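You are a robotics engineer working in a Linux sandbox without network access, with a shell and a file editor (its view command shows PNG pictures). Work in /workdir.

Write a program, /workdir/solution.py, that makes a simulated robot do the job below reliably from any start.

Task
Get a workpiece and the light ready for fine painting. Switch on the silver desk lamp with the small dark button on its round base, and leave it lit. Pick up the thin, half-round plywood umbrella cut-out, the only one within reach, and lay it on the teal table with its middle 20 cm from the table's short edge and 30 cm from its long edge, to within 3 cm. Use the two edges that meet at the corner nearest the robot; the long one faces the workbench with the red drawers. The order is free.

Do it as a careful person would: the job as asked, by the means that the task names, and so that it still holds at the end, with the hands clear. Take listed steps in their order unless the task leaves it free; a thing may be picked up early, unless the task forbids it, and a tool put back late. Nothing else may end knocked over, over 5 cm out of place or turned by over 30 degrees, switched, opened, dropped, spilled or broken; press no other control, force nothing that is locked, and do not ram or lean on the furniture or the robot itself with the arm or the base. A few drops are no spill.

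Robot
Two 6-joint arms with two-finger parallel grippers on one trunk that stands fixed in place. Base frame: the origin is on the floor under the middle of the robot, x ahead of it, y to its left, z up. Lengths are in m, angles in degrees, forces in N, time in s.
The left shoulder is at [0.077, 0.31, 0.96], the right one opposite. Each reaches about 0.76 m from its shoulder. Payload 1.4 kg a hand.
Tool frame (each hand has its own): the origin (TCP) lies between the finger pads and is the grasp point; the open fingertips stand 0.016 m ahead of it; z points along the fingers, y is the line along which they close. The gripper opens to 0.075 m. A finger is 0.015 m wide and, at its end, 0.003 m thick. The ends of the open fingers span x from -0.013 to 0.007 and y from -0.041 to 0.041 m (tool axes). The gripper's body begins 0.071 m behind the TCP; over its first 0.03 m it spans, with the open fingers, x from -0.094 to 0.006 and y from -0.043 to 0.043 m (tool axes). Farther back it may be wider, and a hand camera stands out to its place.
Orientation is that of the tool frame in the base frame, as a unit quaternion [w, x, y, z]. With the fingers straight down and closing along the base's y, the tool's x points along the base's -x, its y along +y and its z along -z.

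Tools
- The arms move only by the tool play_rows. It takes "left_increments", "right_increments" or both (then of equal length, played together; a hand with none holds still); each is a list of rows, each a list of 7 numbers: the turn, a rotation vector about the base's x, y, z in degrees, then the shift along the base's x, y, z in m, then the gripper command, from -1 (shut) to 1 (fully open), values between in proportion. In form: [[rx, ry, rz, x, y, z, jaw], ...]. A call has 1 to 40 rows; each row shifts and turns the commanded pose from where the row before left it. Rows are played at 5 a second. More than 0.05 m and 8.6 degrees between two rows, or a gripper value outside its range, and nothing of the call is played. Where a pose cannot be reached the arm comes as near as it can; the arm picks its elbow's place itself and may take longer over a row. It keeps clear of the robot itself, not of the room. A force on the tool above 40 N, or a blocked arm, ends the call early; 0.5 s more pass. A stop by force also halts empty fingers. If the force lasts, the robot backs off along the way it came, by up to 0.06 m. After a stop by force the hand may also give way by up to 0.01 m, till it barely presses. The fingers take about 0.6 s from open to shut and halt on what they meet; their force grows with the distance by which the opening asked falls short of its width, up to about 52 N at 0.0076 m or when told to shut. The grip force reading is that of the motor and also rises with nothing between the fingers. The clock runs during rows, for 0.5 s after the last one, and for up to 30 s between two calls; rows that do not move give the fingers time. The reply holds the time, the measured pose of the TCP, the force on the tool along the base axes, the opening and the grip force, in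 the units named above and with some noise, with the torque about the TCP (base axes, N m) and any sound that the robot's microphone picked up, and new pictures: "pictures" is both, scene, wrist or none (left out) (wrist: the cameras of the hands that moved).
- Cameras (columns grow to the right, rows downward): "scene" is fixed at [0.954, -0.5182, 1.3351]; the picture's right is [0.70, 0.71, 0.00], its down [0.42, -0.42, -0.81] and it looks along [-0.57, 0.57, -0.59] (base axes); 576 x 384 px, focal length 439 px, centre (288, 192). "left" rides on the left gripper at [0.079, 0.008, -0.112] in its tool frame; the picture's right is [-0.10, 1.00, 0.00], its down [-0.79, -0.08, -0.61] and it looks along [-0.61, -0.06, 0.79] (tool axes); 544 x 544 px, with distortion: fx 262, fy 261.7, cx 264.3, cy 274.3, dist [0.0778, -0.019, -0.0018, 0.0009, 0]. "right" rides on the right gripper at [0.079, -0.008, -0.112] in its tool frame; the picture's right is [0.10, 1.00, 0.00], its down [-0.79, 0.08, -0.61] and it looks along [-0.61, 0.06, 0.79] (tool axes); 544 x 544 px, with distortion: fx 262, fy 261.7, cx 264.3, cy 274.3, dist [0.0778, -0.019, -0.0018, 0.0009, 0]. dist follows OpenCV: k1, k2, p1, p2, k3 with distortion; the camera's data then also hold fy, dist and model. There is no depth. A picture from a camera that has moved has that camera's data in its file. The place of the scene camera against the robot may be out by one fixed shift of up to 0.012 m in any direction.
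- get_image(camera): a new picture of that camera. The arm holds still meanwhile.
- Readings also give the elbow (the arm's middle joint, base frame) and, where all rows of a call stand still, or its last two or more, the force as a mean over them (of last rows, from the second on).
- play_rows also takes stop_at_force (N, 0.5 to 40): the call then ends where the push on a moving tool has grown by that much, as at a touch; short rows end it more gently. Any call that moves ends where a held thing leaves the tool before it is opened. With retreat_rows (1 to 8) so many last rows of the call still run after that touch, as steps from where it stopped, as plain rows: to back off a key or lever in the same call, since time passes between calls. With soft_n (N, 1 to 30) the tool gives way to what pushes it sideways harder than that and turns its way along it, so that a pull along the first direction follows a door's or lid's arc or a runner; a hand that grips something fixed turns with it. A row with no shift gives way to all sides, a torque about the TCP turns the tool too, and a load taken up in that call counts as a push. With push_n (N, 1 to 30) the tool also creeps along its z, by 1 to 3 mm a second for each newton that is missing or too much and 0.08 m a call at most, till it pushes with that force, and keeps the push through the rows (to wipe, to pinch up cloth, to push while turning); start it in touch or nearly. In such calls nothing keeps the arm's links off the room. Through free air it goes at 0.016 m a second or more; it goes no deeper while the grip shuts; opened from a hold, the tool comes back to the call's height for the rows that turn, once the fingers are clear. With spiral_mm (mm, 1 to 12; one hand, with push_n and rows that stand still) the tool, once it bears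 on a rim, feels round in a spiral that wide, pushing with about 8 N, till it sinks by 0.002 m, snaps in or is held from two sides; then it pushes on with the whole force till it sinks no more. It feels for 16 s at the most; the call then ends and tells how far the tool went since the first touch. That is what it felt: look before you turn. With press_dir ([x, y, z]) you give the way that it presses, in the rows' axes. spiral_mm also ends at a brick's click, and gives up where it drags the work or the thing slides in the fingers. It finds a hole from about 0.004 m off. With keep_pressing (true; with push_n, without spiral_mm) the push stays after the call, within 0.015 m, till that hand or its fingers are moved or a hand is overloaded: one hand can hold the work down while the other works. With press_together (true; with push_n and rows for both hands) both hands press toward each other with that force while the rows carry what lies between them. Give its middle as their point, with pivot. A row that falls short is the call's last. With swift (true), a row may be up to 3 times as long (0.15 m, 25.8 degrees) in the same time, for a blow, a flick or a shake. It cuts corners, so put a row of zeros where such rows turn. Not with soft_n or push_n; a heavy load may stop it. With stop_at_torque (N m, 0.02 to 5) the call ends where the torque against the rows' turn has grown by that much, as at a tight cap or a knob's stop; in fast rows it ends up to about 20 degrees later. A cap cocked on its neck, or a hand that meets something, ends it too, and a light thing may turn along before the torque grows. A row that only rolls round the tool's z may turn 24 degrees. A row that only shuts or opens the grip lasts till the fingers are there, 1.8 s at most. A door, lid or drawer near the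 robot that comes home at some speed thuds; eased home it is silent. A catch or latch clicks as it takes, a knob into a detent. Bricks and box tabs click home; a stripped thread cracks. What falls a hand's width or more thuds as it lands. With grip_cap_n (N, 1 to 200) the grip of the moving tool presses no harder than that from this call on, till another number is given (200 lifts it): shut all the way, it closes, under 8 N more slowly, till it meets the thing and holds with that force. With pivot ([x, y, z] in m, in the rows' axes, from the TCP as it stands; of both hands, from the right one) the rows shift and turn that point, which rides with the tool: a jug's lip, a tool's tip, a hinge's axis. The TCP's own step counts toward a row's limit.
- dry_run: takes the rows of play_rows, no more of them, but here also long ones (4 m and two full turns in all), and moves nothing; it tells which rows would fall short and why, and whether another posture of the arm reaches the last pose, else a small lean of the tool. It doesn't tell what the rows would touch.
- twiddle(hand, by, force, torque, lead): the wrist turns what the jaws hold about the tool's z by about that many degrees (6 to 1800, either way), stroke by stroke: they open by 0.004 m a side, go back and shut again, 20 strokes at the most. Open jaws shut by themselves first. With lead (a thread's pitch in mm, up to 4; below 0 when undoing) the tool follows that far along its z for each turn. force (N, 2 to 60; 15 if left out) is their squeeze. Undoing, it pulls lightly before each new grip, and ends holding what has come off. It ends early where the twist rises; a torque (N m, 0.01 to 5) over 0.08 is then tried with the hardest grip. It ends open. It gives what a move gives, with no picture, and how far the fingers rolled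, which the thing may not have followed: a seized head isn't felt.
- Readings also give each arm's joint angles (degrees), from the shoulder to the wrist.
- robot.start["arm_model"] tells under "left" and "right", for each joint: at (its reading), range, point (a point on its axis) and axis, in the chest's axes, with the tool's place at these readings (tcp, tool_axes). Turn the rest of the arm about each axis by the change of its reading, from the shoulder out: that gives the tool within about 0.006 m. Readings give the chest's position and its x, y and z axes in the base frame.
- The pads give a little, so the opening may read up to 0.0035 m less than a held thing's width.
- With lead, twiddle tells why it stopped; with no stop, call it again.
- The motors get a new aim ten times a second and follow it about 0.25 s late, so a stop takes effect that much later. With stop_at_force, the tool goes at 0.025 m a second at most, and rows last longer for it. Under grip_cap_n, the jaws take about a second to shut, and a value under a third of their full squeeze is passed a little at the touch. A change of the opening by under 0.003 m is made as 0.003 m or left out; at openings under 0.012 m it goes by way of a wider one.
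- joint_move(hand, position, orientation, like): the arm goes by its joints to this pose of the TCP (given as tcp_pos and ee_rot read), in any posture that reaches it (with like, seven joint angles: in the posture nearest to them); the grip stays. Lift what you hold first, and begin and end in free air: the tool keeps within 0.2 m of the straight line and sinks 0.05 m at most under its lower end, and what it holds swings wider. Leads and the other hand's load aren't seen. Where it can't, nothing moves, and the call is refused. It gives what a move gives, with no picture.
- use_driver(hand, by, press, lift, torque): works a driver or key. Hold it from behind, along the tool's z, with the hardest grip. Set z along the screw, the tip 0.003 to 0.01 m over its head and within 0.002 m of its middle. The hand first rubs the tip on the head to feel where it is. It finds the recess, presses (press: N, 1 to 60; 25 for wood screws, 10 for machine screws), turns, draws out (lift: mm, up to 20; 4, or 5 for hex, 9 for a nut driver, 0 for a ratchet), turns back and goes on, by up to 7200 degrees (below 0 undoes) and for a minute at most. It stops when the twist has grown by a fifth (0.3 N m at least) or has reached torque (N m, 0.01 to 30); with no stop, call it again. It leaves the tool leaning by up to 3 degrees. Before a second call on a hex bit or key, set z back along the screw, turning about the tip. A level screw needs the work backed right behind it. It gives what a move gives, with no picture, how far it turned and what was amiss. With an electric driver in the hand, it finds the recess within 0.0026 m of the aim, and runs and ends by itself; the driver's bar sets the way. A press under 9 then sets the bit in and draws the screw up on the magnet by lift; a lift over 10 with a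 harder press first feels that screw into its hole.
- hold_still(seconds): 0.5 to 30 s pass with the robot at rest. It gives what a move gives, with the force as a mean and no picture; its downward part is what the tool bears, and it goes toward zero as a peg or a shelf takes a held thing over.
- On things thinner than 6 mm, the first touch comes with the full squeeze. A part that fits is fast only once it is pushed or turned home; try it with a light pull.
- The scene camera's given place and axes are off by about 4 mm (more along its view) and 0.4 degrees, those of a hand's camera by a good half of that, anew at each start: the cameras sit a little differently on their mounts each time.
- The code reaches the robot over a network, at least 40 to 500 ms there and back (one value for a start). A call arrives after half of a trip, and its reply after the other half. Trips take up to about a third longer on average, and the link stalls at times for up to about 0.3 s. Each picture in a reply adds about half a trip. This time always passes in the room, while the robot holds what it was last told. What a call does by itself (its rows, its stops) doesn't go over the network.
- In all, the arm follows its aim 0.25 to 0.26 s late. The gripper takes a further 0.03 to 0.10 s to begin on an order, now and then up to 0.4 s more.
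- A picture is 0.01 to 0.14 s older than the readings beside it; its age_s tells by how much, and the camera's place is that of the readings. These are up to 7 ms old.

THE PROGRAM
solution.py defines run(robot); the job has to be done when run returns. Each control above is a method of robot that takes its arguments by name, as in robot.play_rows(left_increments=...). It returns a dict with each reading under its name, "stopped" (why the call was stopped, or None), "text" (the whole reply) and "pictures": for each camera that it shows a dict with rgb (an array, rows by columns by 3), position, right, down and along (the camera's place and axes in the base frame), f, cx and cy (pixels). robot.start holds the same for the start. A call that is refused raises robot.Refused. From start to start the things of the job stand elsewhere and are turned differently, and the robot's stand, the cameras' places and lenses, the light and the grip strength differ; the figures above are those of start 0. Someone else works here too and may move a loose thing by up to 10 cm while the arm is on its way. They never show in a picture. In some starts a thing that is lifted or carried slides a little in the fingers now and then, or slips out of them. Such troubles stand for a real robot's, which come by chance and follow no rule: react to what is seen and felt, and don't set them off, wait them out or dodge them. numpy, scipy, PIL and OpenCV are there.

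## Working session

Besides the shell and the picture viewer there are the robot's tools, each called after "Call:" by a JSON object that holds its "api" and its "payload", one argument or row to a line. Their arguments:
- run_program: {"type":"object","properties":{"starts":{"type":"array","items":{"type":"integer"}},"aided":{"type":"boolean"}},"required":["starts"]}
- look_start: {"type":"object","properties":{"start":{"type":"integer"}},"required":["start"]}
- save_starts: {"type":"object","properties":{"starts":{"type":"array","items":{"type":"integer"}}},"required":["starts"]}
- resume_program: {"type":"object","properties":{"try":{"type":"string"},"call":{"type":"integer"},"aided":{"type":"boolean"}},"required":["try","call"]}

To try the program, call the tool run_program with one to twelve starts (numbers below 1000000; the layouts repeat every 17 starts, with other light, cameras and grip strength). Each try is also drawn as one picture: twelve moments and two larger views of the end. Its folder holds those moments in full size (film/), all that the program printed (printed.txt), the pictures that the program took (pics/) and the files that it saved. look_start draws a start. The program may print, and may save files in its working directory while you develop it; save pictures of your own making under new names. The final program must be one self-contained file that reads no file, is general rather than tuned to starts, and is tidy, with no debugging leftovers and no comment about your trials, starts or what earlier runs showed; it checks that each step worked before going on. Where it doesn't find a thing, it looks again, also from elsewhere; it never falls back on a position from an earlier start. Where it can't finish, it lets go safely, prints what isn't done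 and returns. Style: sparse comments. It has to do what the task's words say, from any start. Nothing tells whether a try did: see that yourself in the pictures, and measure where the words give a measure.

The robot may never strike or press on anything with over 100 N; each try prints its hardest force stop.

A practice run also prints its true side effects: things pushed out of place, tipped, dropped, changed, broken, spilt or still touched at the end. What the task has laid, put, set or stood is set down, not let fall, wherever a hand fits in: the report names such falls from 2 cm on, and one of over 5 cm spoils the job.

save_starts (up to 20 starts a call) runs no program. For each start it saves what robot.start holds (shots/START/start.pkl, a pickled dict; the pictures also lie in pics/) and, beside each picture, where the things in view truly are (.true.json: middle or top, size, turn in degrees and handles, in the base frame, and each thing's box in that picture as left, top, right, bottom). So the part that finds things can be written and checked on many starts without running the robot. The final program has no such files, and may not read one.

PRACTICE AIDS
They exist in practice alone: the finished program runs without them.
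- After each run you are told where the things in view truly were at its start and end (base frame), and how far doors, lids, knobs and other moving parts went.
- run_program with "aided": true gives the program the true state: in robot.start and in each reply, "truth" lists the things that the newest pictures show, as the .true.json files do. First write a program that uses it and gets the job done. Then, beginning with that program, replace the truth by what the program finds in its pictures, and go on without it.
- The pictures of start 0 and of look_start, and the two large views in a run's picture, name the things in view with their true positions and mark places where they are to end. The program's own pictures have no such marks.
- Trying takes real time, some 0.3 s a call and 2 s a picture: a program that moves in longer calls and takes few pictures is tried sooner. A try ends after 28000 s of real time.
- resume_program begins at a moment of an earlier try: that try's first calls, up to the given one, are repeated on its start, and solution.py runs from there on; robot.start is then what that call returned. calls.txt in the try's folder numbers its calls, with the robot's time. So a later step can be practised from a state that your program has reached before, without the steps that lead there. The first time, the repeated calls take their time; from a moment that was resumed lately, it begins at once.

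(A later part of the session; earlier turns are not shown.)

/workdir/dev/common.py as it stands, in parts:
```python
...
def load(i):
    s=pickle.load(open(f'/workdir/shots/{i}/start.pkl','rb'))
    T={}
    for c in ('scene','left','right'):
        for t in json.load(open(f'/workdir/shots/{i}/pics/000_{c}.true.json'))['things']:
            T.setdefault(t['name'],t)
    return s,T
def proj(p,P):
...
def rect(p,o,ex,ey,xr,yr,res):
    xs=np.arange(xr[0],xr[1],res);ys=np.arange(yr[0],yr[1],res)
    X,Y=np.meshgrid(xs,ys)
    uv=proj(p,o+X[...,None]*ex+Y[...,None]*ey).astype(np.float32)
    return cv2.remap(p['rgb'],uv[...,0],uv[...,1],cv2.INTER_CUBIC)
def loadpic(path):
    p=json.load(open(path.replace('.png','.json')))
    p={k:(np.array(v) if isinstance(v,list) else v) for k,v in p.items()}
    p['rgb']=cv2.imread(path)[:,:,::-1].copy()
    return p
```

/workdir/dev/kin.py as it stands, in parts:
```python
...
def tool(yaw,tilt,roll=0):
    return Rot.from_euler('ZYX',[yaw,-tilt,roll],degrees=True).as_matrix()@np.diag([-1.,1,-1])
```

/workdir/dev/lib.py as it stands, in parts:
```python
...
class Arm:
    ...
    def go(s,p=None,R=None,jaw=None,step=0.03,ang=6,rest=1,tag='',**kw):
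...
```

View /workdir/out/a.png

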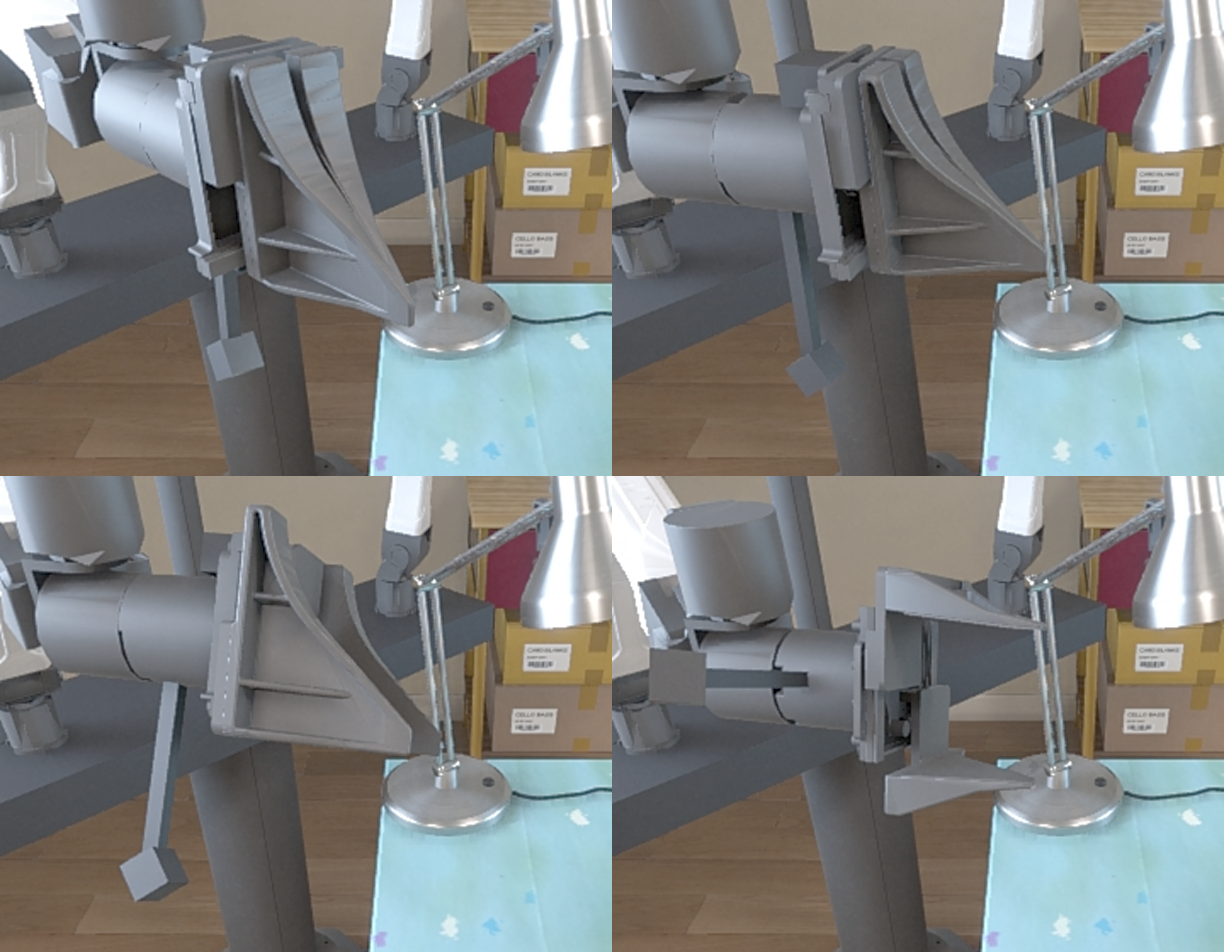

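View /workdir/out/b.png

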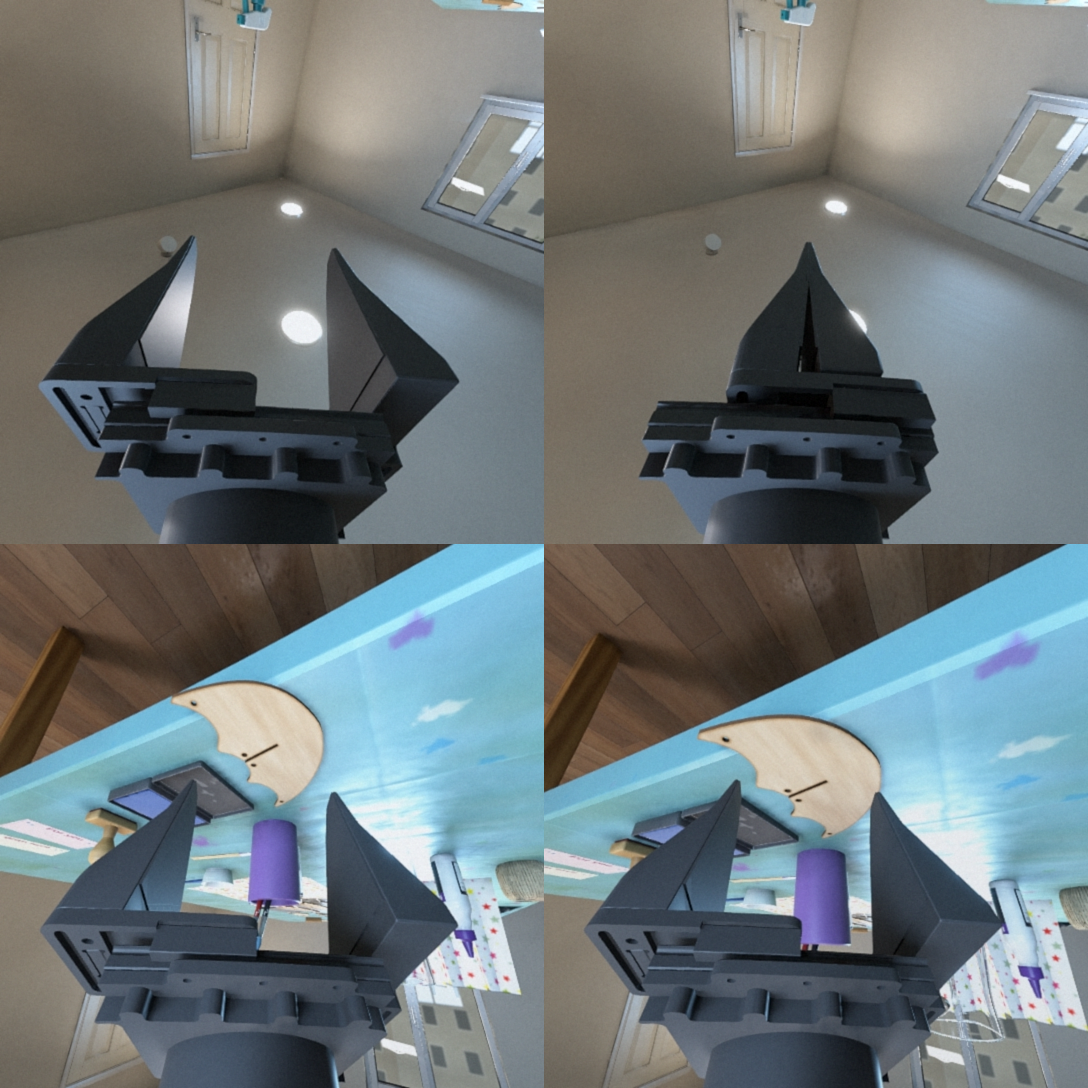

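```bash
cd /workdir/dev; cat > tmpl.py <<'E'
from common import *
from scipy import ndimage as ni
res=0.0002
acc=[];ref=None
for i in (0,14,8,16,11,10,5,15):
    s,T=load(i)
    o=np.array(T['wooden umbrella']['centre']);o[2]=0.763
    # x along the long side, y toward the arc (rows grow toward -y)
    im=rect(s['pictures']['scene'],o,U,W,(-.13,.13),(-.08,.08),res).astype(np.float32)[:800,:1300]
    r=im[...,0]
    core=(r>170)&(im[...,0]-im[...,2]>15)
    l,n=ni.label(core);core=l==np.argmax(np.bincount(l[l>0]))
    v=np.median(r[core]);g=np.clip((r/v-0.45)/0.5,0,1)*ni.binary_dilation(core,iterations=15)
    g=g.astype(np.float32)
    if ref is None: ref=g;acc.append(g);continue
    sh,_=cv2.phaseCorrelate(cv2.GaussianBlur(ref,(0,0),5),cv2.GaussianBlur(g,(0,0),5))
    a=np.array(ni.center_of_mass(g))-np.array(ni.center_of_mass(ref))
    M=np.array([[1,0,a[1]],[0,1,a[0]]],np.float32)
    cc,M=cv2.findTransformECC(ref,g,M,cv2.MOTION_AFFINE,(3,200,1e-6),None,15)
    print(i,cc,M.ravel())
    acc.append(cv2.warpAffine(g,M,(1300,800),flags=cv2.INTER_LINEAR|cv2.WARP_INVERSE_MAP))
m=np.mean(acc,0)
cv2.imwrite('../out/a.png',m*255)
b=ni.binary_fill_holes(ni.binary_closing(m>0.5,iterations=3))
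c=max(cv2.findContours(b.astype(np.uint8),cv2.RETR_EXTERNAL,cv2.CHAIN_APPROX_NONE)[0],key=len)[:,0].astype(float)
P=np.c_[c[:,0]*res-.13,-(c[:,1]*res-.08)]
print(P.min(0),P.max(0),P.max(0)-P.min(0))
np.save('raw_outline.npy',P)
E
python3 tmpl.py
```

```text
14 0.9989624197582869 [  0.9965   0.0005 -50.3093   0.0008   0.998   -3.1897]
8 0.996831293090869 [   1.002    -0.0005 -106.6821    0.0058    1.0073   -8.8604]
16 0.9947512137430338 [  1.0015   0.0002  36.608   -0.0024   1.0025 -56.9767]
11 0.9933981516146353 [  0.9956   0.0054 -21.2841  -0.0004   1.0019 -31.4028]
10 0.9974199333698258 [  1.0115   0.007  -64.0754  -0.0014   1.0087 -24.5997]
5 0.9940373763009939 [  1.0042  -0.0042 -20.9503   0.0043   0.9986 -41.0466]
15 0.9968989836806026 [  1.0039  -0.0072 -60.4896   0.0063   0.9974 -40.8457]
[-0.0942 -0.0546] [0.0944 0.0426] [0.1886 0.0972][ WARN:0@3.841] global loadsave.cpp:1063 imwrite_ Unsupported depth image for selected encoder is fallbacked to CV_8U.
```

View /workdir/out/a.png

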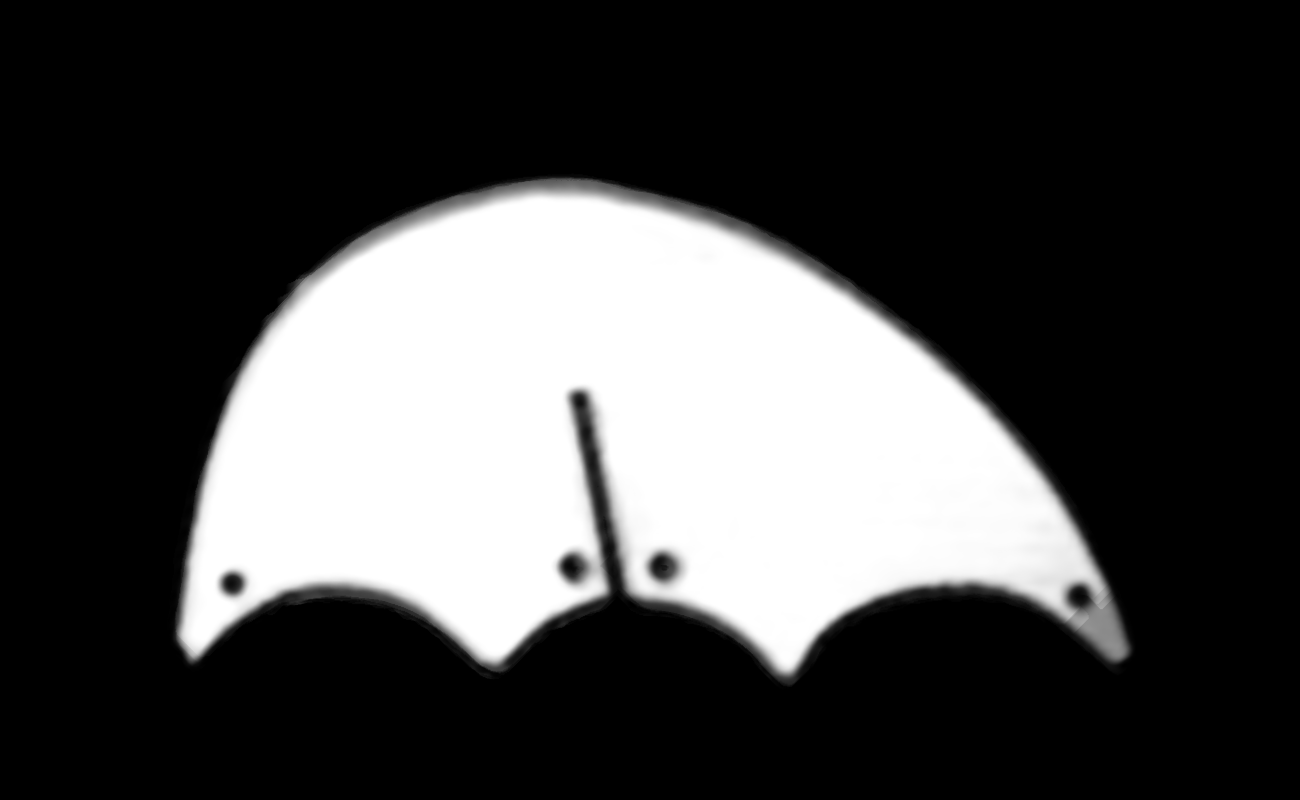

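```bash
cd /workdir/dev; cat > outl.py <<'E'
import numpy as np
from scipy.interpolate import CubicSpline
PX=[[(179,637),(192,540),(215,445),(255,348),(310,283),(380,238),(460,207),(560,189),(650,200),(760,237),(860,297),(960,377),(1040,467),(1095,560),(1129,650)],
[(1115,664),(1070,622),(1020,596),(965,586),(900,593),(840,619),(812,647),(789,681)],
[(789,681),(750,640),(700,611),(630,596),(580,604),(540,627),(496,666)],
[(496,666),(450,625),(400,598),(335,587),(280,597),(235,623),(193,661)]]
CURVES=[np.array([[(x-654)*0.0002,-(y-435)*0.0002] for x,y in c]) for c in PX]
def sample(curves,step=0.002):
    P=[];N=[];I=[]
    for k,c in enumerate(curves):
        t=np.r_[0,np.cumsum(np.linalg.norm(np.diff(c,axis=0),axis=1))]
        sp=CubicSpline(t,c);u=np.arange(step/2,t[-1],step);d=sp(u,1);d/=np.linalg.norm(d,axis=1,keepdims=True)
        P.append(sp(u));N.append(np.c_[-d[:,1],d[:,0]]);I.append(np.full(len(u),k))
    return np.vstack(P),np.vstack(N),np.concatenate(I)
if __name__=='__main__':
    import cv2
    P,N,I=sample(CURVES,0.001)
    m=cv2.moments((P*1000).astype(np.float32));print('area',m['m00'],'com',m['m10']/m['m00'],m['m01']/m['m00'])
    A=P[I==0];NA=N[I==0]
    for k in (1,2,3):
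        for p,n in list(zip(P[I==k],N[I==k]))[::3]:
            d=A-p;D=np.linalg.norm(d,axis=1);d/=D[:,None]
            a1=np.degrees(np.arccos(-d@n));a2=np.degrees(np.arccos((d*NA).sum(1)))
            j=np.argmin(np.maximum(a1,a2)+1e3*(D>0.074))
            print(k,(p*1000).round(),(A[j]*1000).round(),'D %.1f dir %.0f a %.0f %.0f'%(D[j]*1000,np.degrees(np.arctan2(d[j,1],d[j,0])),a1[j],a2[j]))
E
python3 outl.py
```

```text
area 11769.525096398898 com -7.963164687381175 -0.8659030039587879
1 [ 92. -45.] [ 95. -42.] D 4.4 dir 50 a 9 33
1 [ 90. -43.] [ 94. -40.] D 5.2 dir 36 a 8 18
1 [ 88. -41.] [ 93. -37.] D 6.7 dir 35 a 13 16
1 [ 85. -39.] [ 92. -34.] D 8.2 dir 35 a 16 14
1 [ 83. -37.] [ 91. -31.] D 10.1 dir 40 a 14 18
1 [ 81. -36.] [ 90. -28.] D 11.8 dir 40 a 19 17
1 [ 78. -34.] [ 88. -24.] D 14.0 dir 45 a 19 19
1 [ 75. -33.] [ 86. -21.] D 16.4 dir 48 a 20 20
1 [ 72. -32.] [ 84. -17.] D 18.9 dir 51 a 22 22
1 [ 69. -31.] [ 82. -14.] D 21.5 dir 54 a 24 22
1 [ 66. -31.] [ 79. -10.] D 24.7 dir 58 a 23 24
1 [ 63. -30.] [77. -5.] D 28.0 dir 62 a 24 26
1 [ 60. -30.] [74. -2.] D 31.0 dir 64 a 26 25
1 [ 57. -30.] [71.  2.] D 34.5 dir 67 a 27 26
1 [ 54. -31.] [67.  6.] D 38.6 dir 71 a 26 28
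1 [ 52. -31.] [63. 10.] D 42.3 dir 74 a 27 28
1 [ 49. -32.] [60. 13.] D 46.1 dir 76 a 28 28
1 [ 46. -33.] [55. 17.] D 50.5 dir 79 a 29 29
1 [ 43. -34.] [50. 21.] D 55.4 dir 83 a 30 31
1 [ 40. -35.] [44. 26.] D 60.6 dir 86 a 32 32
1 [ 38. -37.] [36. 31.] D 67.8 dir 91 a 34 35
1 [ 35. -38.] [30. 35.] D 73.6 dir 94 a 38 35
1 [ 33. -41.] [32. 33.] D 74.0 dir 90 a 48 32
1 [ 31. -43.] [37. 31.] D 73.8 dir 86 a 57 29
1 [ 29. -45.] [42. 27.] D 73.7 dir 80 a 65 26
1 [ 28. -48.] [47. 23.] D 73.7 dir 75 a 73 22
2 [ 27. -49.] [ 81. -12.] D 65.6 dir 34 a 2 1
2 [ 25. -46.] [77. -5.] D 65.9 dir 38 a 2 2
2 [ 23. -44.] [72.  1.] D 66.3 dir 43 a 2 2
2 [ 21. -42.] [66.  7.] D 66.8 dir 47 a 2 3
2 [ 18. -40.] [61. 12.] D 67.4 dir 50 a 3 3
2 [ 16. -39.] [56. 16.] D 68.0 dir 54 a 4 4
2 [ 13. -37.] [51. 21.] D 68.8 dir 57 a 5 5
2 [ 10. -36.] [46. 24.] D 69.7 dir 60 a 6 6
2 [  8. -35.] [40. 28.] D 70.8 dir 63 a 7 8
2 [  5. -34.] [34. 32.] D 72.2 dir 66 a 8 9
2 [  2. -33.] [27. 36.] D 73.9 dir 70 a 8 9
2 [ -1. -32.] [32. 33.] D 73.9 dir 63 a 20 5
2 [ -4. -32.] [ 9. 44.] D 77.7 dir 80 a 8 8
2 [ -7. -32.] [-21.  49.] D 82.5 dir 99 a 6 6
2 [-10. -33.] [-27.  49.] D 82.7 dir 101 a 2 3
2 [-13. -33.] [-35.  47.] D 82.9 dir 106 a 0 0
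2 [-16. -34.] [-48.  43.] D 83.1 dir 113 a 1 1
2 [-19. -36.] [-59.  37.] D 83.2 dir 119 a 0 0
2 [-21. -37.] [-90. -10.] D 74.0 dir 159 a 34 7
2 [-24. -39.] [-88.  -3.] D 74.0 dir 151 a 22 13
2 [-26. -41.] [-87.  -1.] D 73.5 dir 147 a 16 16
2 [-28. -43.] [-89.  -5.] D 71.3 dir 148 a 16 16
2 [-30. -45.] [-90.  -9.] D 69.4 dir 149 a 16 17
3 [-32. -46.] [-86.   5.] D 73.9 dir 136 a 93 24
3 [-34. -44.] [-83.  12.] D 73.8 dir 131 a 86 24
3 [-36. -42.] [-79.  19.] D 73.9 dir 125 a 77 22
3 [-39. -40.] [-74.  25.] D 73.9 dir 119 a 68 20
3 [-41. -38.] [-69.  31.] D 73.9 dir 112 a 57 18
3 [-43. -36.] [-62.  35.] D 74.0 dir 105 a 46 18
3 [-46. -35.] [-57.  38.] D 73.9 dir 98 a 36 19
3 [-49. -33.] [-53.  40.] D 73.7 dir 93 a 27 22
3 [-52. -32.] [-57.  38.] D 70.9 dir 94 a 23 23
3 [-54. -31.] [-59.  37.] D 69.0 dir 93 a 17 26
3 [-57. -31.] [-58.  38.] D 68.8 dir 90 a 10 28
3 [-60. -31.] [-58.  38.] D 68.5 dir 88 a 2 31
3 [-63. -30.] [-57.  38.] D 69.1 dir 85 a 6 33
3 [-66. -31.] [-88.  -4.] D 34.7 dir 129 a 34 35
3 [-69. -31.] [-90.  -9.] D 29.7 dir 133 a 33 32
3 [-72. -32.] [-91. -14.] D 25.5 dir 137 a 31 30
3 [-75. -33.] [-92. -18.] D 22.0 dir 139 a 27 29
3 [-78. -34.] [-93. -23.] D 18.3 dir 144 a 27 26
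3 [-81. -35.] [-93. -27.] D 15.3 dir 147 a 25 24
3 [-83. -37.] [-94. -31.] D 12.5 dir 151 a 25 22
3 [-85. -39.] [-94. -34.] D 10.2 dir 151 a 21 22
3 [-88. -41.] [-95. -37.] D 8.0 dir 150 a 18 24
3 [-90. -43.] [-95. -40.] D 5.9 dir 149 a 15 26
3 [-92. -45.] [-95. -40.] D 5.9 dir 120 a 15 55
```

```bash
cd /workdir/dev; cat > vis.py <<'E'
import numpy as np, cv2
from scipy.spatial.transform import Rotation as Rot
from scipy.optimize import least_squares
from scipy import ndimage as ni
from common import proj,ray,hit
from outl import CURVES,sample
def rv(v): return Rot.from_rotvec(v).as_matrix()
P2,N2,SEG=sample(CURVES,0.002)
def up3(P): return np.c_[P,np.zeros(len(P))]
P3,N3=up3(P2),up3(N2)
def grab(img,uv):
    uv=uv.astype(np.float32)
    return cv2.remap(img,uv[...,0],uv[...,1],cv2.INTER_LINEAR,borderMode=cv2.BORDER_CONSTANT)
def woodiness(c):
    r,g,b=c[...,0],c[...,1],c[...,2]
    return np.clip(((r-b)/(r+b+10)+0.02)/0.06,0,1)
def edges(pic,img,o,R,reach,P3=P3,N3=N3):
    X=o+P3@R.T
    uv=proj(pic,X)
    T=np.c_[N3[:,1],-N3[:,0],N3[:,2]]
    t=proj(pic,X+0.0005*T@R.T)-uv;t/=np.linalg.norm(t,axis=1,keepdims=True)+1e-9
    n=np.c_[-t[:,1],t[:,0]]
    n*=np.sign(((proj(pic,X+0.0005*N3@R.T)-uv)*n).sum(1))[:,None]
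    s=np.arange(-reach-4,reach+4.01,0.5)
    c=sum(grab(img,uv[:,None]+s[None,:,None]*n[:,None]+k*t[:,None]) for k in(-1,0,1))/3
    m=len(s)-16
    cin=(c[:,2:2+m]+c[:,4:4+m])/2
    cout=(c[:,11:11+m]+c[:,12:12+m])/2
    d=cout-cin
    ref=np.median(grab(img,proj(pic,o+0.6*P3@R.T)[None])[0][:,0])
    drop=np.maximum(-d[...,0],0)+np.maximum(d[...,2]-d[...,0],0)*0.5
    g=np.linalg.norm(c[:,9:9+m]-c[:,7:7+m],axis=2)
    score=woodiness(cin)*np.clip((cin[...,0]/ref-0.55)/0.2,0,1)*np.clip(drop/(0.25*ref),0,1)*g
    score*=1-0.4*(s[8:8+m]/reach)**2
    j=score.argmax(1);i=np.arange(len(j))
    win=c[i[:,None],j[:,None]+8+np.arange(-4,5)]
    dd=d[i,j]
    pr=((win-cin[i,j][:,None])*dd[:,None]).sum(2)/((dd*dd).sum(1)[:,None]+1e-6)
    gr=np.clip(np.diff(pr,axis=1),0,None)**2
    off=s[j+8]+(gr*np.arange(-1.75,2,0.5)).sum(1)/(gr.sum(1)+1e-9)
    co=cout[i,j]
    far=c[i,np.minimum(j+16,len(s)-1)]
    finger=(far.max(1)<0.5*ref)&(far[:,2]>0.95*far[:,0])&(co[:,2]>0.9*co[:,0])
    ok=(score[i,j]>0.06*ref)&~finger
    return uv+off[:,None]*n,n,ok
def fit6(pic,o,R,reaches=(25,16,10,6,4,3),prior=(0.03,0.1),P3=P3,N3=N3):
    img=pic['rgb'].astype(np.float32)
    o0,R0=o.copy(),R.copy();x=np.zeros(6)
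    for reach in reaches:
        e,n,ok=edges(pic,img,o,R,reach,P3,N3)
        def res(x):
            X=o0+x[:3]+P3[ok]@(rv(x[3:])@R0).T
            return np.r_[((proj(pic,X)-e[ok])*n[ok]).sum(1),x[:3]/prior[0]*reach/3,x[3:]/prior[1]*reach/3]
        sol=least_squares(res,x,loss='cauchy',f_scale=reach/5,x_scale=[.001]*3+[.01]*3)
        x=sol.x;o=o0+x[:3];R=rv(x[3:])@R0
    r=sol.fun[:-6]
    return o,R,dict(e=e,n=n,ok=ok,r=r,good=(np.abs(r)<1).sum()/len(P3),rms=np.sqrt(np.mean(np.minimum(r*r,1))))
def draw(pic,o,R,info=None,k=2):
    im=cv2.resize(pic['rgb'][:,:,::-1],None,fx=k,fy=k,interpolation=cv2.INTER_CUBIC)
    for p in proj(pic,o+P3@R.T): cv2.circle(im,tuple(((p+.5)*k-.5).round().astype(int)),1,(0,0,255),-1)
    if info:
        for p in info['e'][info['ok']]: cv2.circle(im,tuple(((p+.5)*k-.5).round().astype(int)),0,(0,255,0),-1)
    return im
E
cat > t1.py <<'E'
from common import *
from vis import *
ims=[]
for k in (9,10,11):
    p=loadpic(f'../runs/002_start0/pics/{k:03d}_right.png')
    o0=np.array([0.657,-0.201,0.763]);R0=rv([0,0,np.pi/4])
    o,R,info=fit6(p,o0,R0)
    print((o-o0)*1000,np.degrees(Rot.from_matrix(R@R0.T).as_rotvec()),info['good'],info['rms'])
    ims.append(draw(p,o,R,info,3)[300:1000,400:1100])
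cv2.imwrite('../out/a.png',np.hstack(ims[1:]))
E
python3 t1.py
```

```text
[ -1.1014  -9.392  -16.4686] [-1.5949  1.4938 -2.3035] 0.9681274900398407 0.2897237530454178
[ 1.0609 -2.6219 -7.4335] [-2.1375  1.0427 -1.9216] 0.9482071713147411 0.34065170696583447
[ 3.5956 -0.9393 -5.6838] [-2.1697  1.0641 -1.9982] 0.8605577689243028 0.45626631913096205
```

View /workdir/out/a.png

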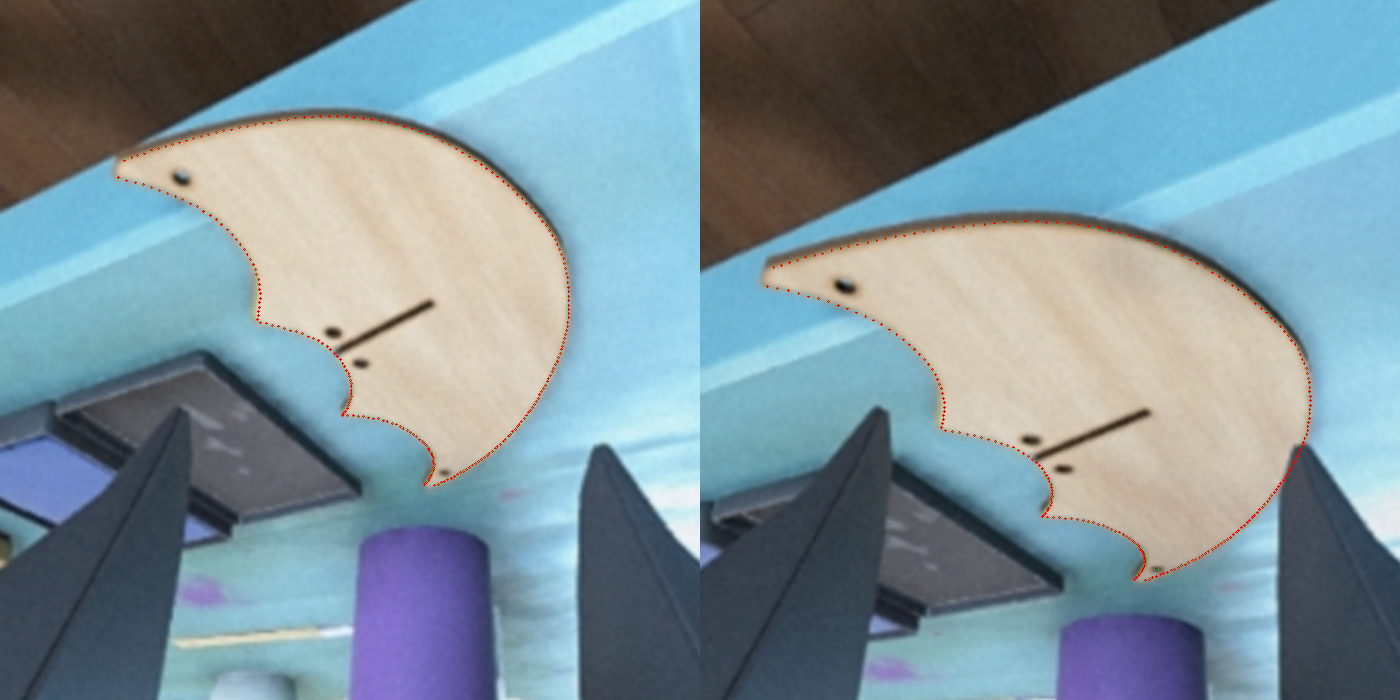

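```bash
cd /workdir; cat > solution.py <<'E'
import sys,os
sys.path.insert(0,'/workdir/dev')
from lib import *
from vis import fit6,draw
import cv2
TIP=np.array([0.005,0,0.016])
def run(robot):
    a=Arm(robot,'right')
    u=a.truth['wooden umbrella']
    o=np.array(u['centre']);o[2]=0.763;R=rv([0,0,np.radians(u['yaw'])])
    tilt=40
    G=np.array([0.0335,-0.0095,-0.003]);Rg=tool(56-90,tilt)
    def want(h,back=0):
        Rt=R@Rg
        return o+R@(G+[0,0,h]+back*np.array([-np.cos(np.radians(-34)),-np.sin(np.radians(-34)),0]))-Rt@TIP,Rt
    def servo(h,back=0,**kw):
        p,Rt=want(h,back)
        return a.go(a.cp+p-a.p,Rt@a.R.T@a.cR,**kw)
    def look(r):
        nonlocal o,R
        o,R,info=fit6(r['pictures']['right'],o,R)
        tips=[R.T@(a.p+a.R@(TIP+[0,s*a.w/2,0])-o)*1000 for s in(-1,1)]
        print('   fit',o,np.degrees(Rot.from_matrix(R).as_rotvec()),round(info['good'],2),round(info['rms'],2),'tips',tips[0].round(1),tips[1].round(1))
    a.go([0.42,-0.27,0.95],tool(10,20))
    p,Rt=want(0.08,0.06)
    look(a.go(p,Rt,pictures='wrist'))
    look(servo(0.03,0.01,pictures='wrist'))
    look(servo(0.012,pictures='wrist'))
    look(servo(0.008,pictures='wrist'))
    look(servo(0.004,pictures='wrist'))
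    look(a.go(a.cp-[0,0,0.005],step=0.002,pictures='wrist'))
    look(a.go(a.cp-[0,0,0.005],step=0.002,pictures='both'))
    look(a.go(jaw=-1,rest=5,pictures='both'))
    print(a.truth['wooden umbrella'])
    look(a.go(a.cp+[0,0,0.03],step=0.005,pictures='both'))
    print(a.truth['wooden umbrella'])
    robot.hold_still(seconds=5)
    look(a.go(pictures='both'))
    print(a.truth['wooden umbrella'])
    look(a.go(a.cp-[0,0,0.03],step=0.005,pictures='both'))
    look(a.go(jaw=1,rest=5,pictures='both'))
    look(a.go(a.cp+[0,0,0.04],step=0.005,pictures='both'))
E
```

```text
(no output)
```

Call:
{"api": "run_program", "payload": {
  "starts": [0],
  "aided": true
}}

```text
start 0: the program ran to its end; ended at 30 s after 15 calls; force stops 0; side effects: none; picture: runs/003_start0/film.png
truly, at the start (base frame, m): desk lamp switch middle [0.44, 0.109, 0.782], slid to -0.0 (shut 0.0, open 0.002); wooden umbrella middle [0.657, -0.201, 0.761], turned 45.0 degrees; craft table middle [1.532, 0.377, 0.739], turned 45.0 degrees; desk lamp middle [0.501, 0.049, 0.988], turned 79.0 degrees; desk lamp cord middle [0.582, 0.242, 0.768]; desk lamp plug middle [0.659, 0.331, 0.845], turned 45.0 degrees
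truly, at the end (base frame, m): desk lamp switch middle [0.44, 0.109, 0.782], slid to -0.0 (shut 0.0, open 0.002); wooden umbrella middle [0.653, -0.183, 0.761], turned 51.0 degrees; craft table middle [1.532, 0.377, 0.739], turned 45.0 degrees; ink pad middle [0.778, -0.283, 0.768], turned 45.0 degrees; art brush middle [0.818, -0.149, 0.853], turned 44.0 degrees; brush pot middle [0.834, -0.142, 0.818], turned 45.0 degrees; art brush middle [0.827, -0.158, 0.853], turned 46.0 degrees; rinsing glass middle [0.919, -0.099, 0.806], turned 45.0 degrees; rubber stamp middle [0.877, -0.382, 0.799], turned 45.0 degrees; water jug middle [0.849, 0.042, 0.865], turned -115.0 degrees; desk lamp middle [0.501, 0.049, 0.988], turned 79.0 degrees; stirring stick middle [1.018, -0.198, 0.761], turned 125.0 degrees; tumbler middle [1.047, -0.085, 0.806], turned 45.0 degrees; gift card middle [1.046, -0.34, 0.76], turned 53.0 degrees; desk lamp cord middle [0.582, 0.242, 0.768]; desk lamp plug middle [0.659, 0.331, 0.845], turned 45.0 degrees
truly, parts that move: desk lamp switch slides from 0 (shut) to 2 (open) mm: -0 at the start, -0 to -0 on the way, -0 at the end
0.3972 16.1175] rot [ 0.  -1.3 -0.1] F [-1.8 -0.2  2.8] T [-0.08, 0.13, 0.03] w 0.0749 g 0.0 q [11.2 72.4  0.  42.5 26.4 92.2  1.5] None
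   fit [ 0.6586 -0.1973  0.7619] [-0.3621  1.8538 42.8788] 0.66 0.54 tips [ 12.7 -40.5  -1. ] [54.9 21.4 -1.1]
 right t 14.1 p [ 0.6873 -0.181   0.7757] err [ 8.4225  0.6028 16.5175] rot [ 0.4 -2.4  0. ] F [1.9 0.6 2. ] T [-0.02, 0.08, -0.04] w 0.0 g 37.1 q [11.2 72.4  0.  43.1 24.8 92.1  1.5] None
   fit [ 0.6621 -0.2035  0.7614] [-0.6917  1.6937 42.5053] 0.61 0.49 tips [39.  -4.1  0.1] [39.  -4.1  0.1]
{'name': 'wooden umbrella', 'centre': [0.662, -0.207, 0.761], 'size': [0.191, 0.097, 0.003], 'yaw': 45.0, 'tilt': 0, 'foot_top_z': [0.76, 0.763]}
 right t 16.4 p [ 0.6769 -0.1824  0.777 ] err [ -1.9775  -0.7972 -12.1825] rot [-0.2  0.6  0.1] F [-7.1 -2.1 -1.5] T [0.02, -0.09, 0.01] w 0.0 g 37.5 q [11.3 72.2  0.  41.8 29.2 92.2  1.5] None
   fit [ 0.6573 -0.2044  0.762 ] [-1.0049  1.679  43.1199] 0.6 0.49 tips [33.8 -0.7  0.3] [33.8 -0.7  0.3]
{'name': 'wooden umbrella', 'centre': [0.657, -0.208, 0.761], 'size': [0.191, 0.097, 0.003], 'yaw': 45.0, 'tilt': 0, 'foot_top_z': [0.76, 0.763]}
 right t 23.0 p [ 0.6776 -0.1824  0.7781] err [ -1.2775  -0.7972 -11.0825] rot [-0.3  0.5 -0.1] F [-0.5 -0.3 -2.5] T [-0.01, -0.06, 0.0] w 0.0 g 36.8 q [11.2 72.1  0.  41.8 29.2 92.1  1.5] None
   fit [ 0.6577 -0.2047  0.7626] [-0.9804  1.549  43.0278] 0.61 0.48 tips [34.2 -0.6  0.8] [34.2 -0.6  0.8]
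{'name': 'wooden umbrella', 'centre': [0.657, -0.208, 0.761], 'size': [0.191, 0.097, 0.003], 'yaw': 45.0, 'tilt': 0, 'foot_top_z': [0.76, 0.763]}
 right t 25.3 p [ 0.6849 -0.1812  0.7758] err [ 6.0225  0.4028 16.6175] rot [ 0.2 -1.7  0.1] F [-0.2  0.5  2.2] T [0.0, 0.1, -0.04] w 0.0 g 36.9 q [11.2 72.3  0.  43.  25.7 92.1  1.5] None
   fit [ 0.6583 -0.204   0.7615] [-0.7704  1.6722 42.8407] 0.58 0.48 tips [40.1 -5.   0. ] [40.1 -5.   0. ]
 right t 27.6 p [ 0.6874 -0.1808  0.7757] err [ 8.5225  0.8028 16.5175] rot [ 0.4 -2.5 -0.1] F [ 1.2 -0.7  3.9] T [-0.02, 0.1, 0.0] w 0.0749 g 0.0 q [11.2 72.3  0.  43.3 24.6 92.1  1.6] None
   fit [ 0.7344 -0.196   0.7419] [20.9498 16.2459 23.2302] 0.31 0.69 tips [-43.6   1.1  11. ] [-21.3  67.8 -14.8]
 right t 30.3 p [ 0.6754 -0.1831  0.7854] err [ -3.4775  -1.4972 -13.7825] rot [-0.3  1.1 -0.1] F [ 2.6  0.1 -2.3] T [-0.02, -0.05, -0.03] w 0.0749 g 0.1 q [11.2 71.6  0.  40.8 31.3 92.1  1.6] None
   fit [ 0.7121 -0.2055  0.7435] [27.9927 18.3758 31.7518] 0.31 0.71 tips [-32.9  14.3  16.6] [  0.4  73.4 -15.1]
```

```bash
cd /workdir/runs/003_start0; cut -c1-230 printed.txt | head -16; cd ../../dev; cat > mont.py <<'E'
import sys,cv2,numpy as np,glob
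run=glob.glob(f'/workdir/runs/{int(sys.argv[1]):03d}_*')[0];cam=sys.argv[2]
ks=sys.argv[3].split(',');k=float(sys.argv[4]) if len(sys.argv)>4 else 1
box=[int(x) for x in sys.argv[5].split(',')] if len(sys.argv)>5 else None
cols=int(sys.argv[6]) if len(sys.argv)>6 else 2
ims=[]
for n in ks:
    im=cv2.imread(f'{run}/pics/{int(n):03d}_{cam}.png')
    if box: im=im[box[1]:box[3],box[0]:box[2]]
    im=cv2.resize(im,None,fx=k,fy=k,interpolation=cv2.INTER_CUBIC)
    cv2.putText(im,n,(5,22),0,0.8,(0,255,255),2);ims.append(im)
while len(ims)%cols: ims.append(ims[0]*0)
cv2.imwrite('/workdir/out/a.png',np.vstack([np.hstack(ims[i:i+cols]) for i in range(0,len(ims),cols)]))
E
python3 mont.py 3 right 4,6,8,9,10,14 2 110,120,430,300
```

```text
 right t 2.0 p [ 0.4207 -0.2705  0.9531] err [ 0.7 -0.5  3.1] rot [-0.4 -0.6 -0.4] F [1.9 0.9 1. ] T [-0.02, 0.02, -0.04] w 0.0749 g 0.1 q [ 4.7 10.5  0.  99.2 49.8 88.7 -4.8] None
 right t 4.3 p [ 0.6205 -0.1976  0.8592] err [-1.6722 -0.8905  3.7294] rot [-0.   0.   0.1] F [-5.5 -1.1  0.7] T [-0.01, 0.04, 0.03] w 0.0749 g 0.1 q [10.2 45.3  0.  75.6 19.1 89.4 -0.7] None
   fit [ 0.6566 -0.2009  0.7572] [-1.129   1.4762 43.0134] 0.88 0.44 tips [-41.1  -8.9  85.3] [-1.6 54.7 87. ]
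 right t 5.8 p [ 0.6751 -0.1869  0.8008] err [ 1.4003 -1.3933  5.5044] rot [ 0.2 -0.6  0.4] F [-12.5  -3.3   0.1] T [0.02, -0.05, 0.05] w 0.0749 g 0.0 q [10.9 65.5  0.  50.9 24.  92.   0.5] None
   fit [ 0.6572 -0.1975  0.7607] [-0.8548  1.7143 42.8936] 0.64 0.51 tips [  3.9 -39.5  25.4] [45.4 22.9 25.3]
 right t 6.8 p [ 0.6818 -0.1818  0.7849] err [ 0.8665 -1.1171  6.1426] rot [ 0.3 -0.3  0.5] F [-7.  -1.2  0.9] T [0.03, -0.01, 0.03] w 0.0749 g 0.0 q [11.3 71.6  0.  41.9 28.4 92.3  1.1] None
   fit [ 0.6564 -0.1973  0.7627] [-0.2254  1.9221 42.9287] 0.68 0.53 tips [ 12.8 -40.5   8. ] [54.6 21.6  7.4]
 right t 7.9 p [ 0.6833 -0.1816  0.7849] err [ 2.5555 -0.6074  8.8539] rot [ 0.2 -0.8  0.2] F [ 0.3 -1.3  1.5] T [0.0, 0.04, 0.04] w 0.0749 g 0.1 q [11.2 71.5  0.  42.1 27.7 92.2  1.5] None
   fit [ 0.6563 -0.1973  0.7625] [-0.1345  1.9106 42.9324] 0.67 0.53 tips [ 14.1 -41.4   8.1] [56.2 20.6  7.8]
 right t 8.9 p [ 0.6809 -0.1826  0.7768] err [ 2.0225 -0.9972  7.6175] rot [-0.1 -0.5 -0. ] F [-0.8 -1.4  1.2] T [-0.01, 0.01, -0.02] w 0.0749 g 0.0 q [11.2 72.2  0.  42.3 27.7 92.2  1.5] None
   fit [ 0.6571 -0.1977  0.7626] [-0.312   1.8529 42.8089] 0.67 0.51 tips [ 11.5 -39.6  -0.3] [53.5 22.4 -0.5]
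 right t 10.4 p [ 0.6816 -0.1825  0.7756] err [ 2.7225 -0.8972 11.4175] rot [-0.1 -0.7 -0. ] F [-4.9 -1.1  1.4] T [0.0, 0.08, -0.03] w 0.0749 g 0.0 q [11.2 72.4  0.  42.3 27.3 92.2  1.5] None
   fit [ 0.657  -0.1978  0.7621] [-0.1782  1.925  42.8132] 0.67 0.53 tips [ 12.3 -40.   -0.9] [54.3 22.  -1.2]
 right t 11.8 p [ 0.6838 -0.182   0.7753] err [ 4.9225 -0.3972 16.1175] rot [ 0.  -1.3 -0.1] F [-1.8 -0.2  2.8] T [-0.08, 0.13, 0.03] w 0.0749 g 0.0 q [11.2 72.4  0.  42.5 26.4 92.2  1.5] None
   fit [ 0.6586 -0.1973  0.7619] [-0.3621  1.8538 42.8788] 0.66 0.54 tips [ 12.7 -40.5  -1. ] [54.9 21.4 -1.1]
 right t 14.1 p [ 0.6873 -0.181   0.7757] err [ 8.4225  0.6028 16.5175] rot [ 0.4 -2.4  0. ] F [1.9 0.6 2. ] T [-0.02, 0.08, -0.04] w 0.0 g 37.1 q [11.2 72.4  0.  43.1 24.8 92.1  1.5] None[ WARN:0@0.009] global loadsave.cpp:275 findDecoder imread_('/workdir/runs/003_start0/pics/004_right.png'): can't open/read file: check file path/integrity
Traceback (most recent call last):
  File "/workdir/dev/mont.py", line 9, in <module>
    if box: im=im[box[1]:box[3],box[0]:box[2]]
               ~~^^^^^^^^^^^^^^^^^^^^^^^^^^^^^
TypeError: 'NoneType' object is not subscriptable
```

View /workdir/out/a.png

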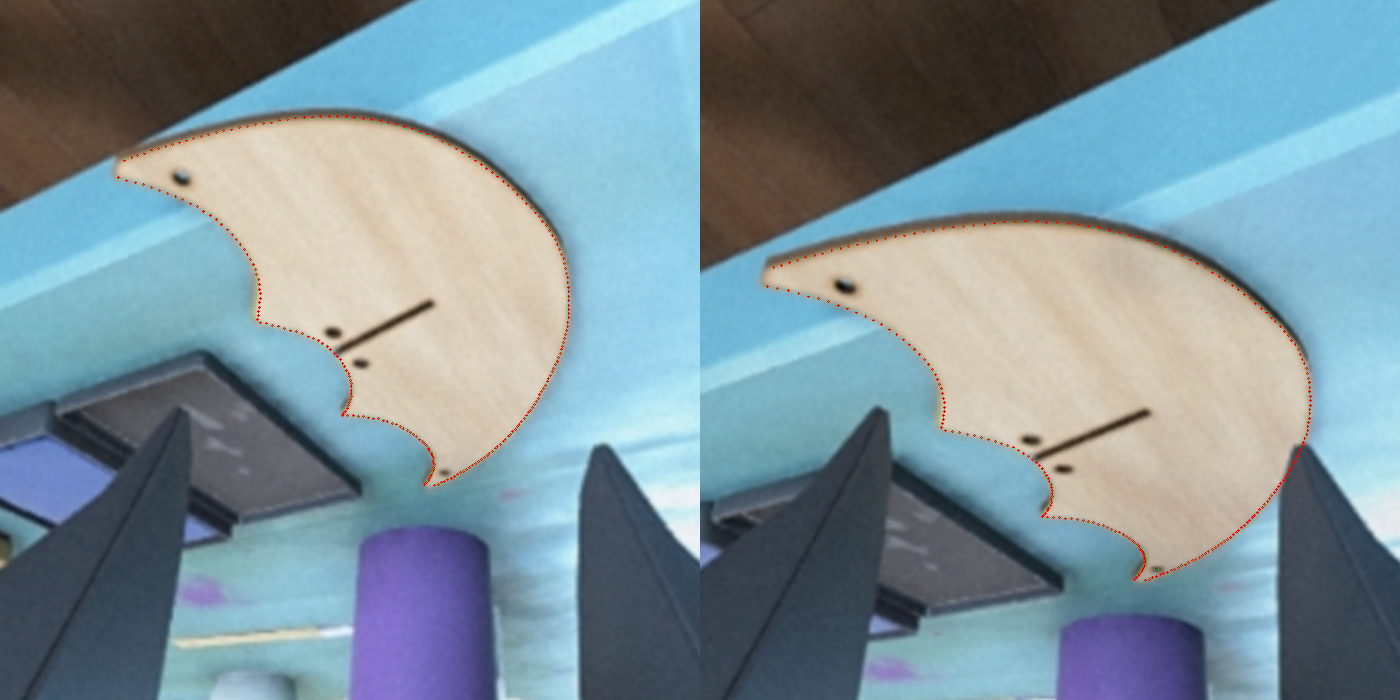

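```bash
cd /workdir/runs/003_start0; ls pics | grep png | tr '\n' ' '; cat calls.txt | tr '\n' ';'
```

```text
000_left.png 000_right.png 000_scene.png 002_right.png 003_right.png 005_right.png 006_right.png 007_right.png 008_right.png 009_right.png 009_scene.png 010_right.png 010_scene.png 011_right.png 011_scene.png 014_right.png 014_scene.png 015_right.png 015_scene.png 016_right.png 016_scene.png 017_right.png 017_scene.png 1 2.0 s play_rows;2 4.3 s play_rows;3 5.8 s play_rows;4 6.8 s play_rows;5 7.9 s play_rows;6 8.9 s play_rows;7 10.4 s play_rows;8 11.8 s play_rows;9 14.1 s play_rows;10 16.4 s play_rows;11 22.1 s hold_still;12 23.0 s play_rows;13 25.3 s play_rows;14 27.6 s play_rows;15 30.3 s play_rows;
```

```bash
cd /workdir/dev; python3 mont.py 3 right 5,7,9,10,11,16 2 110,120,430,300
```

```text
(no output)
```

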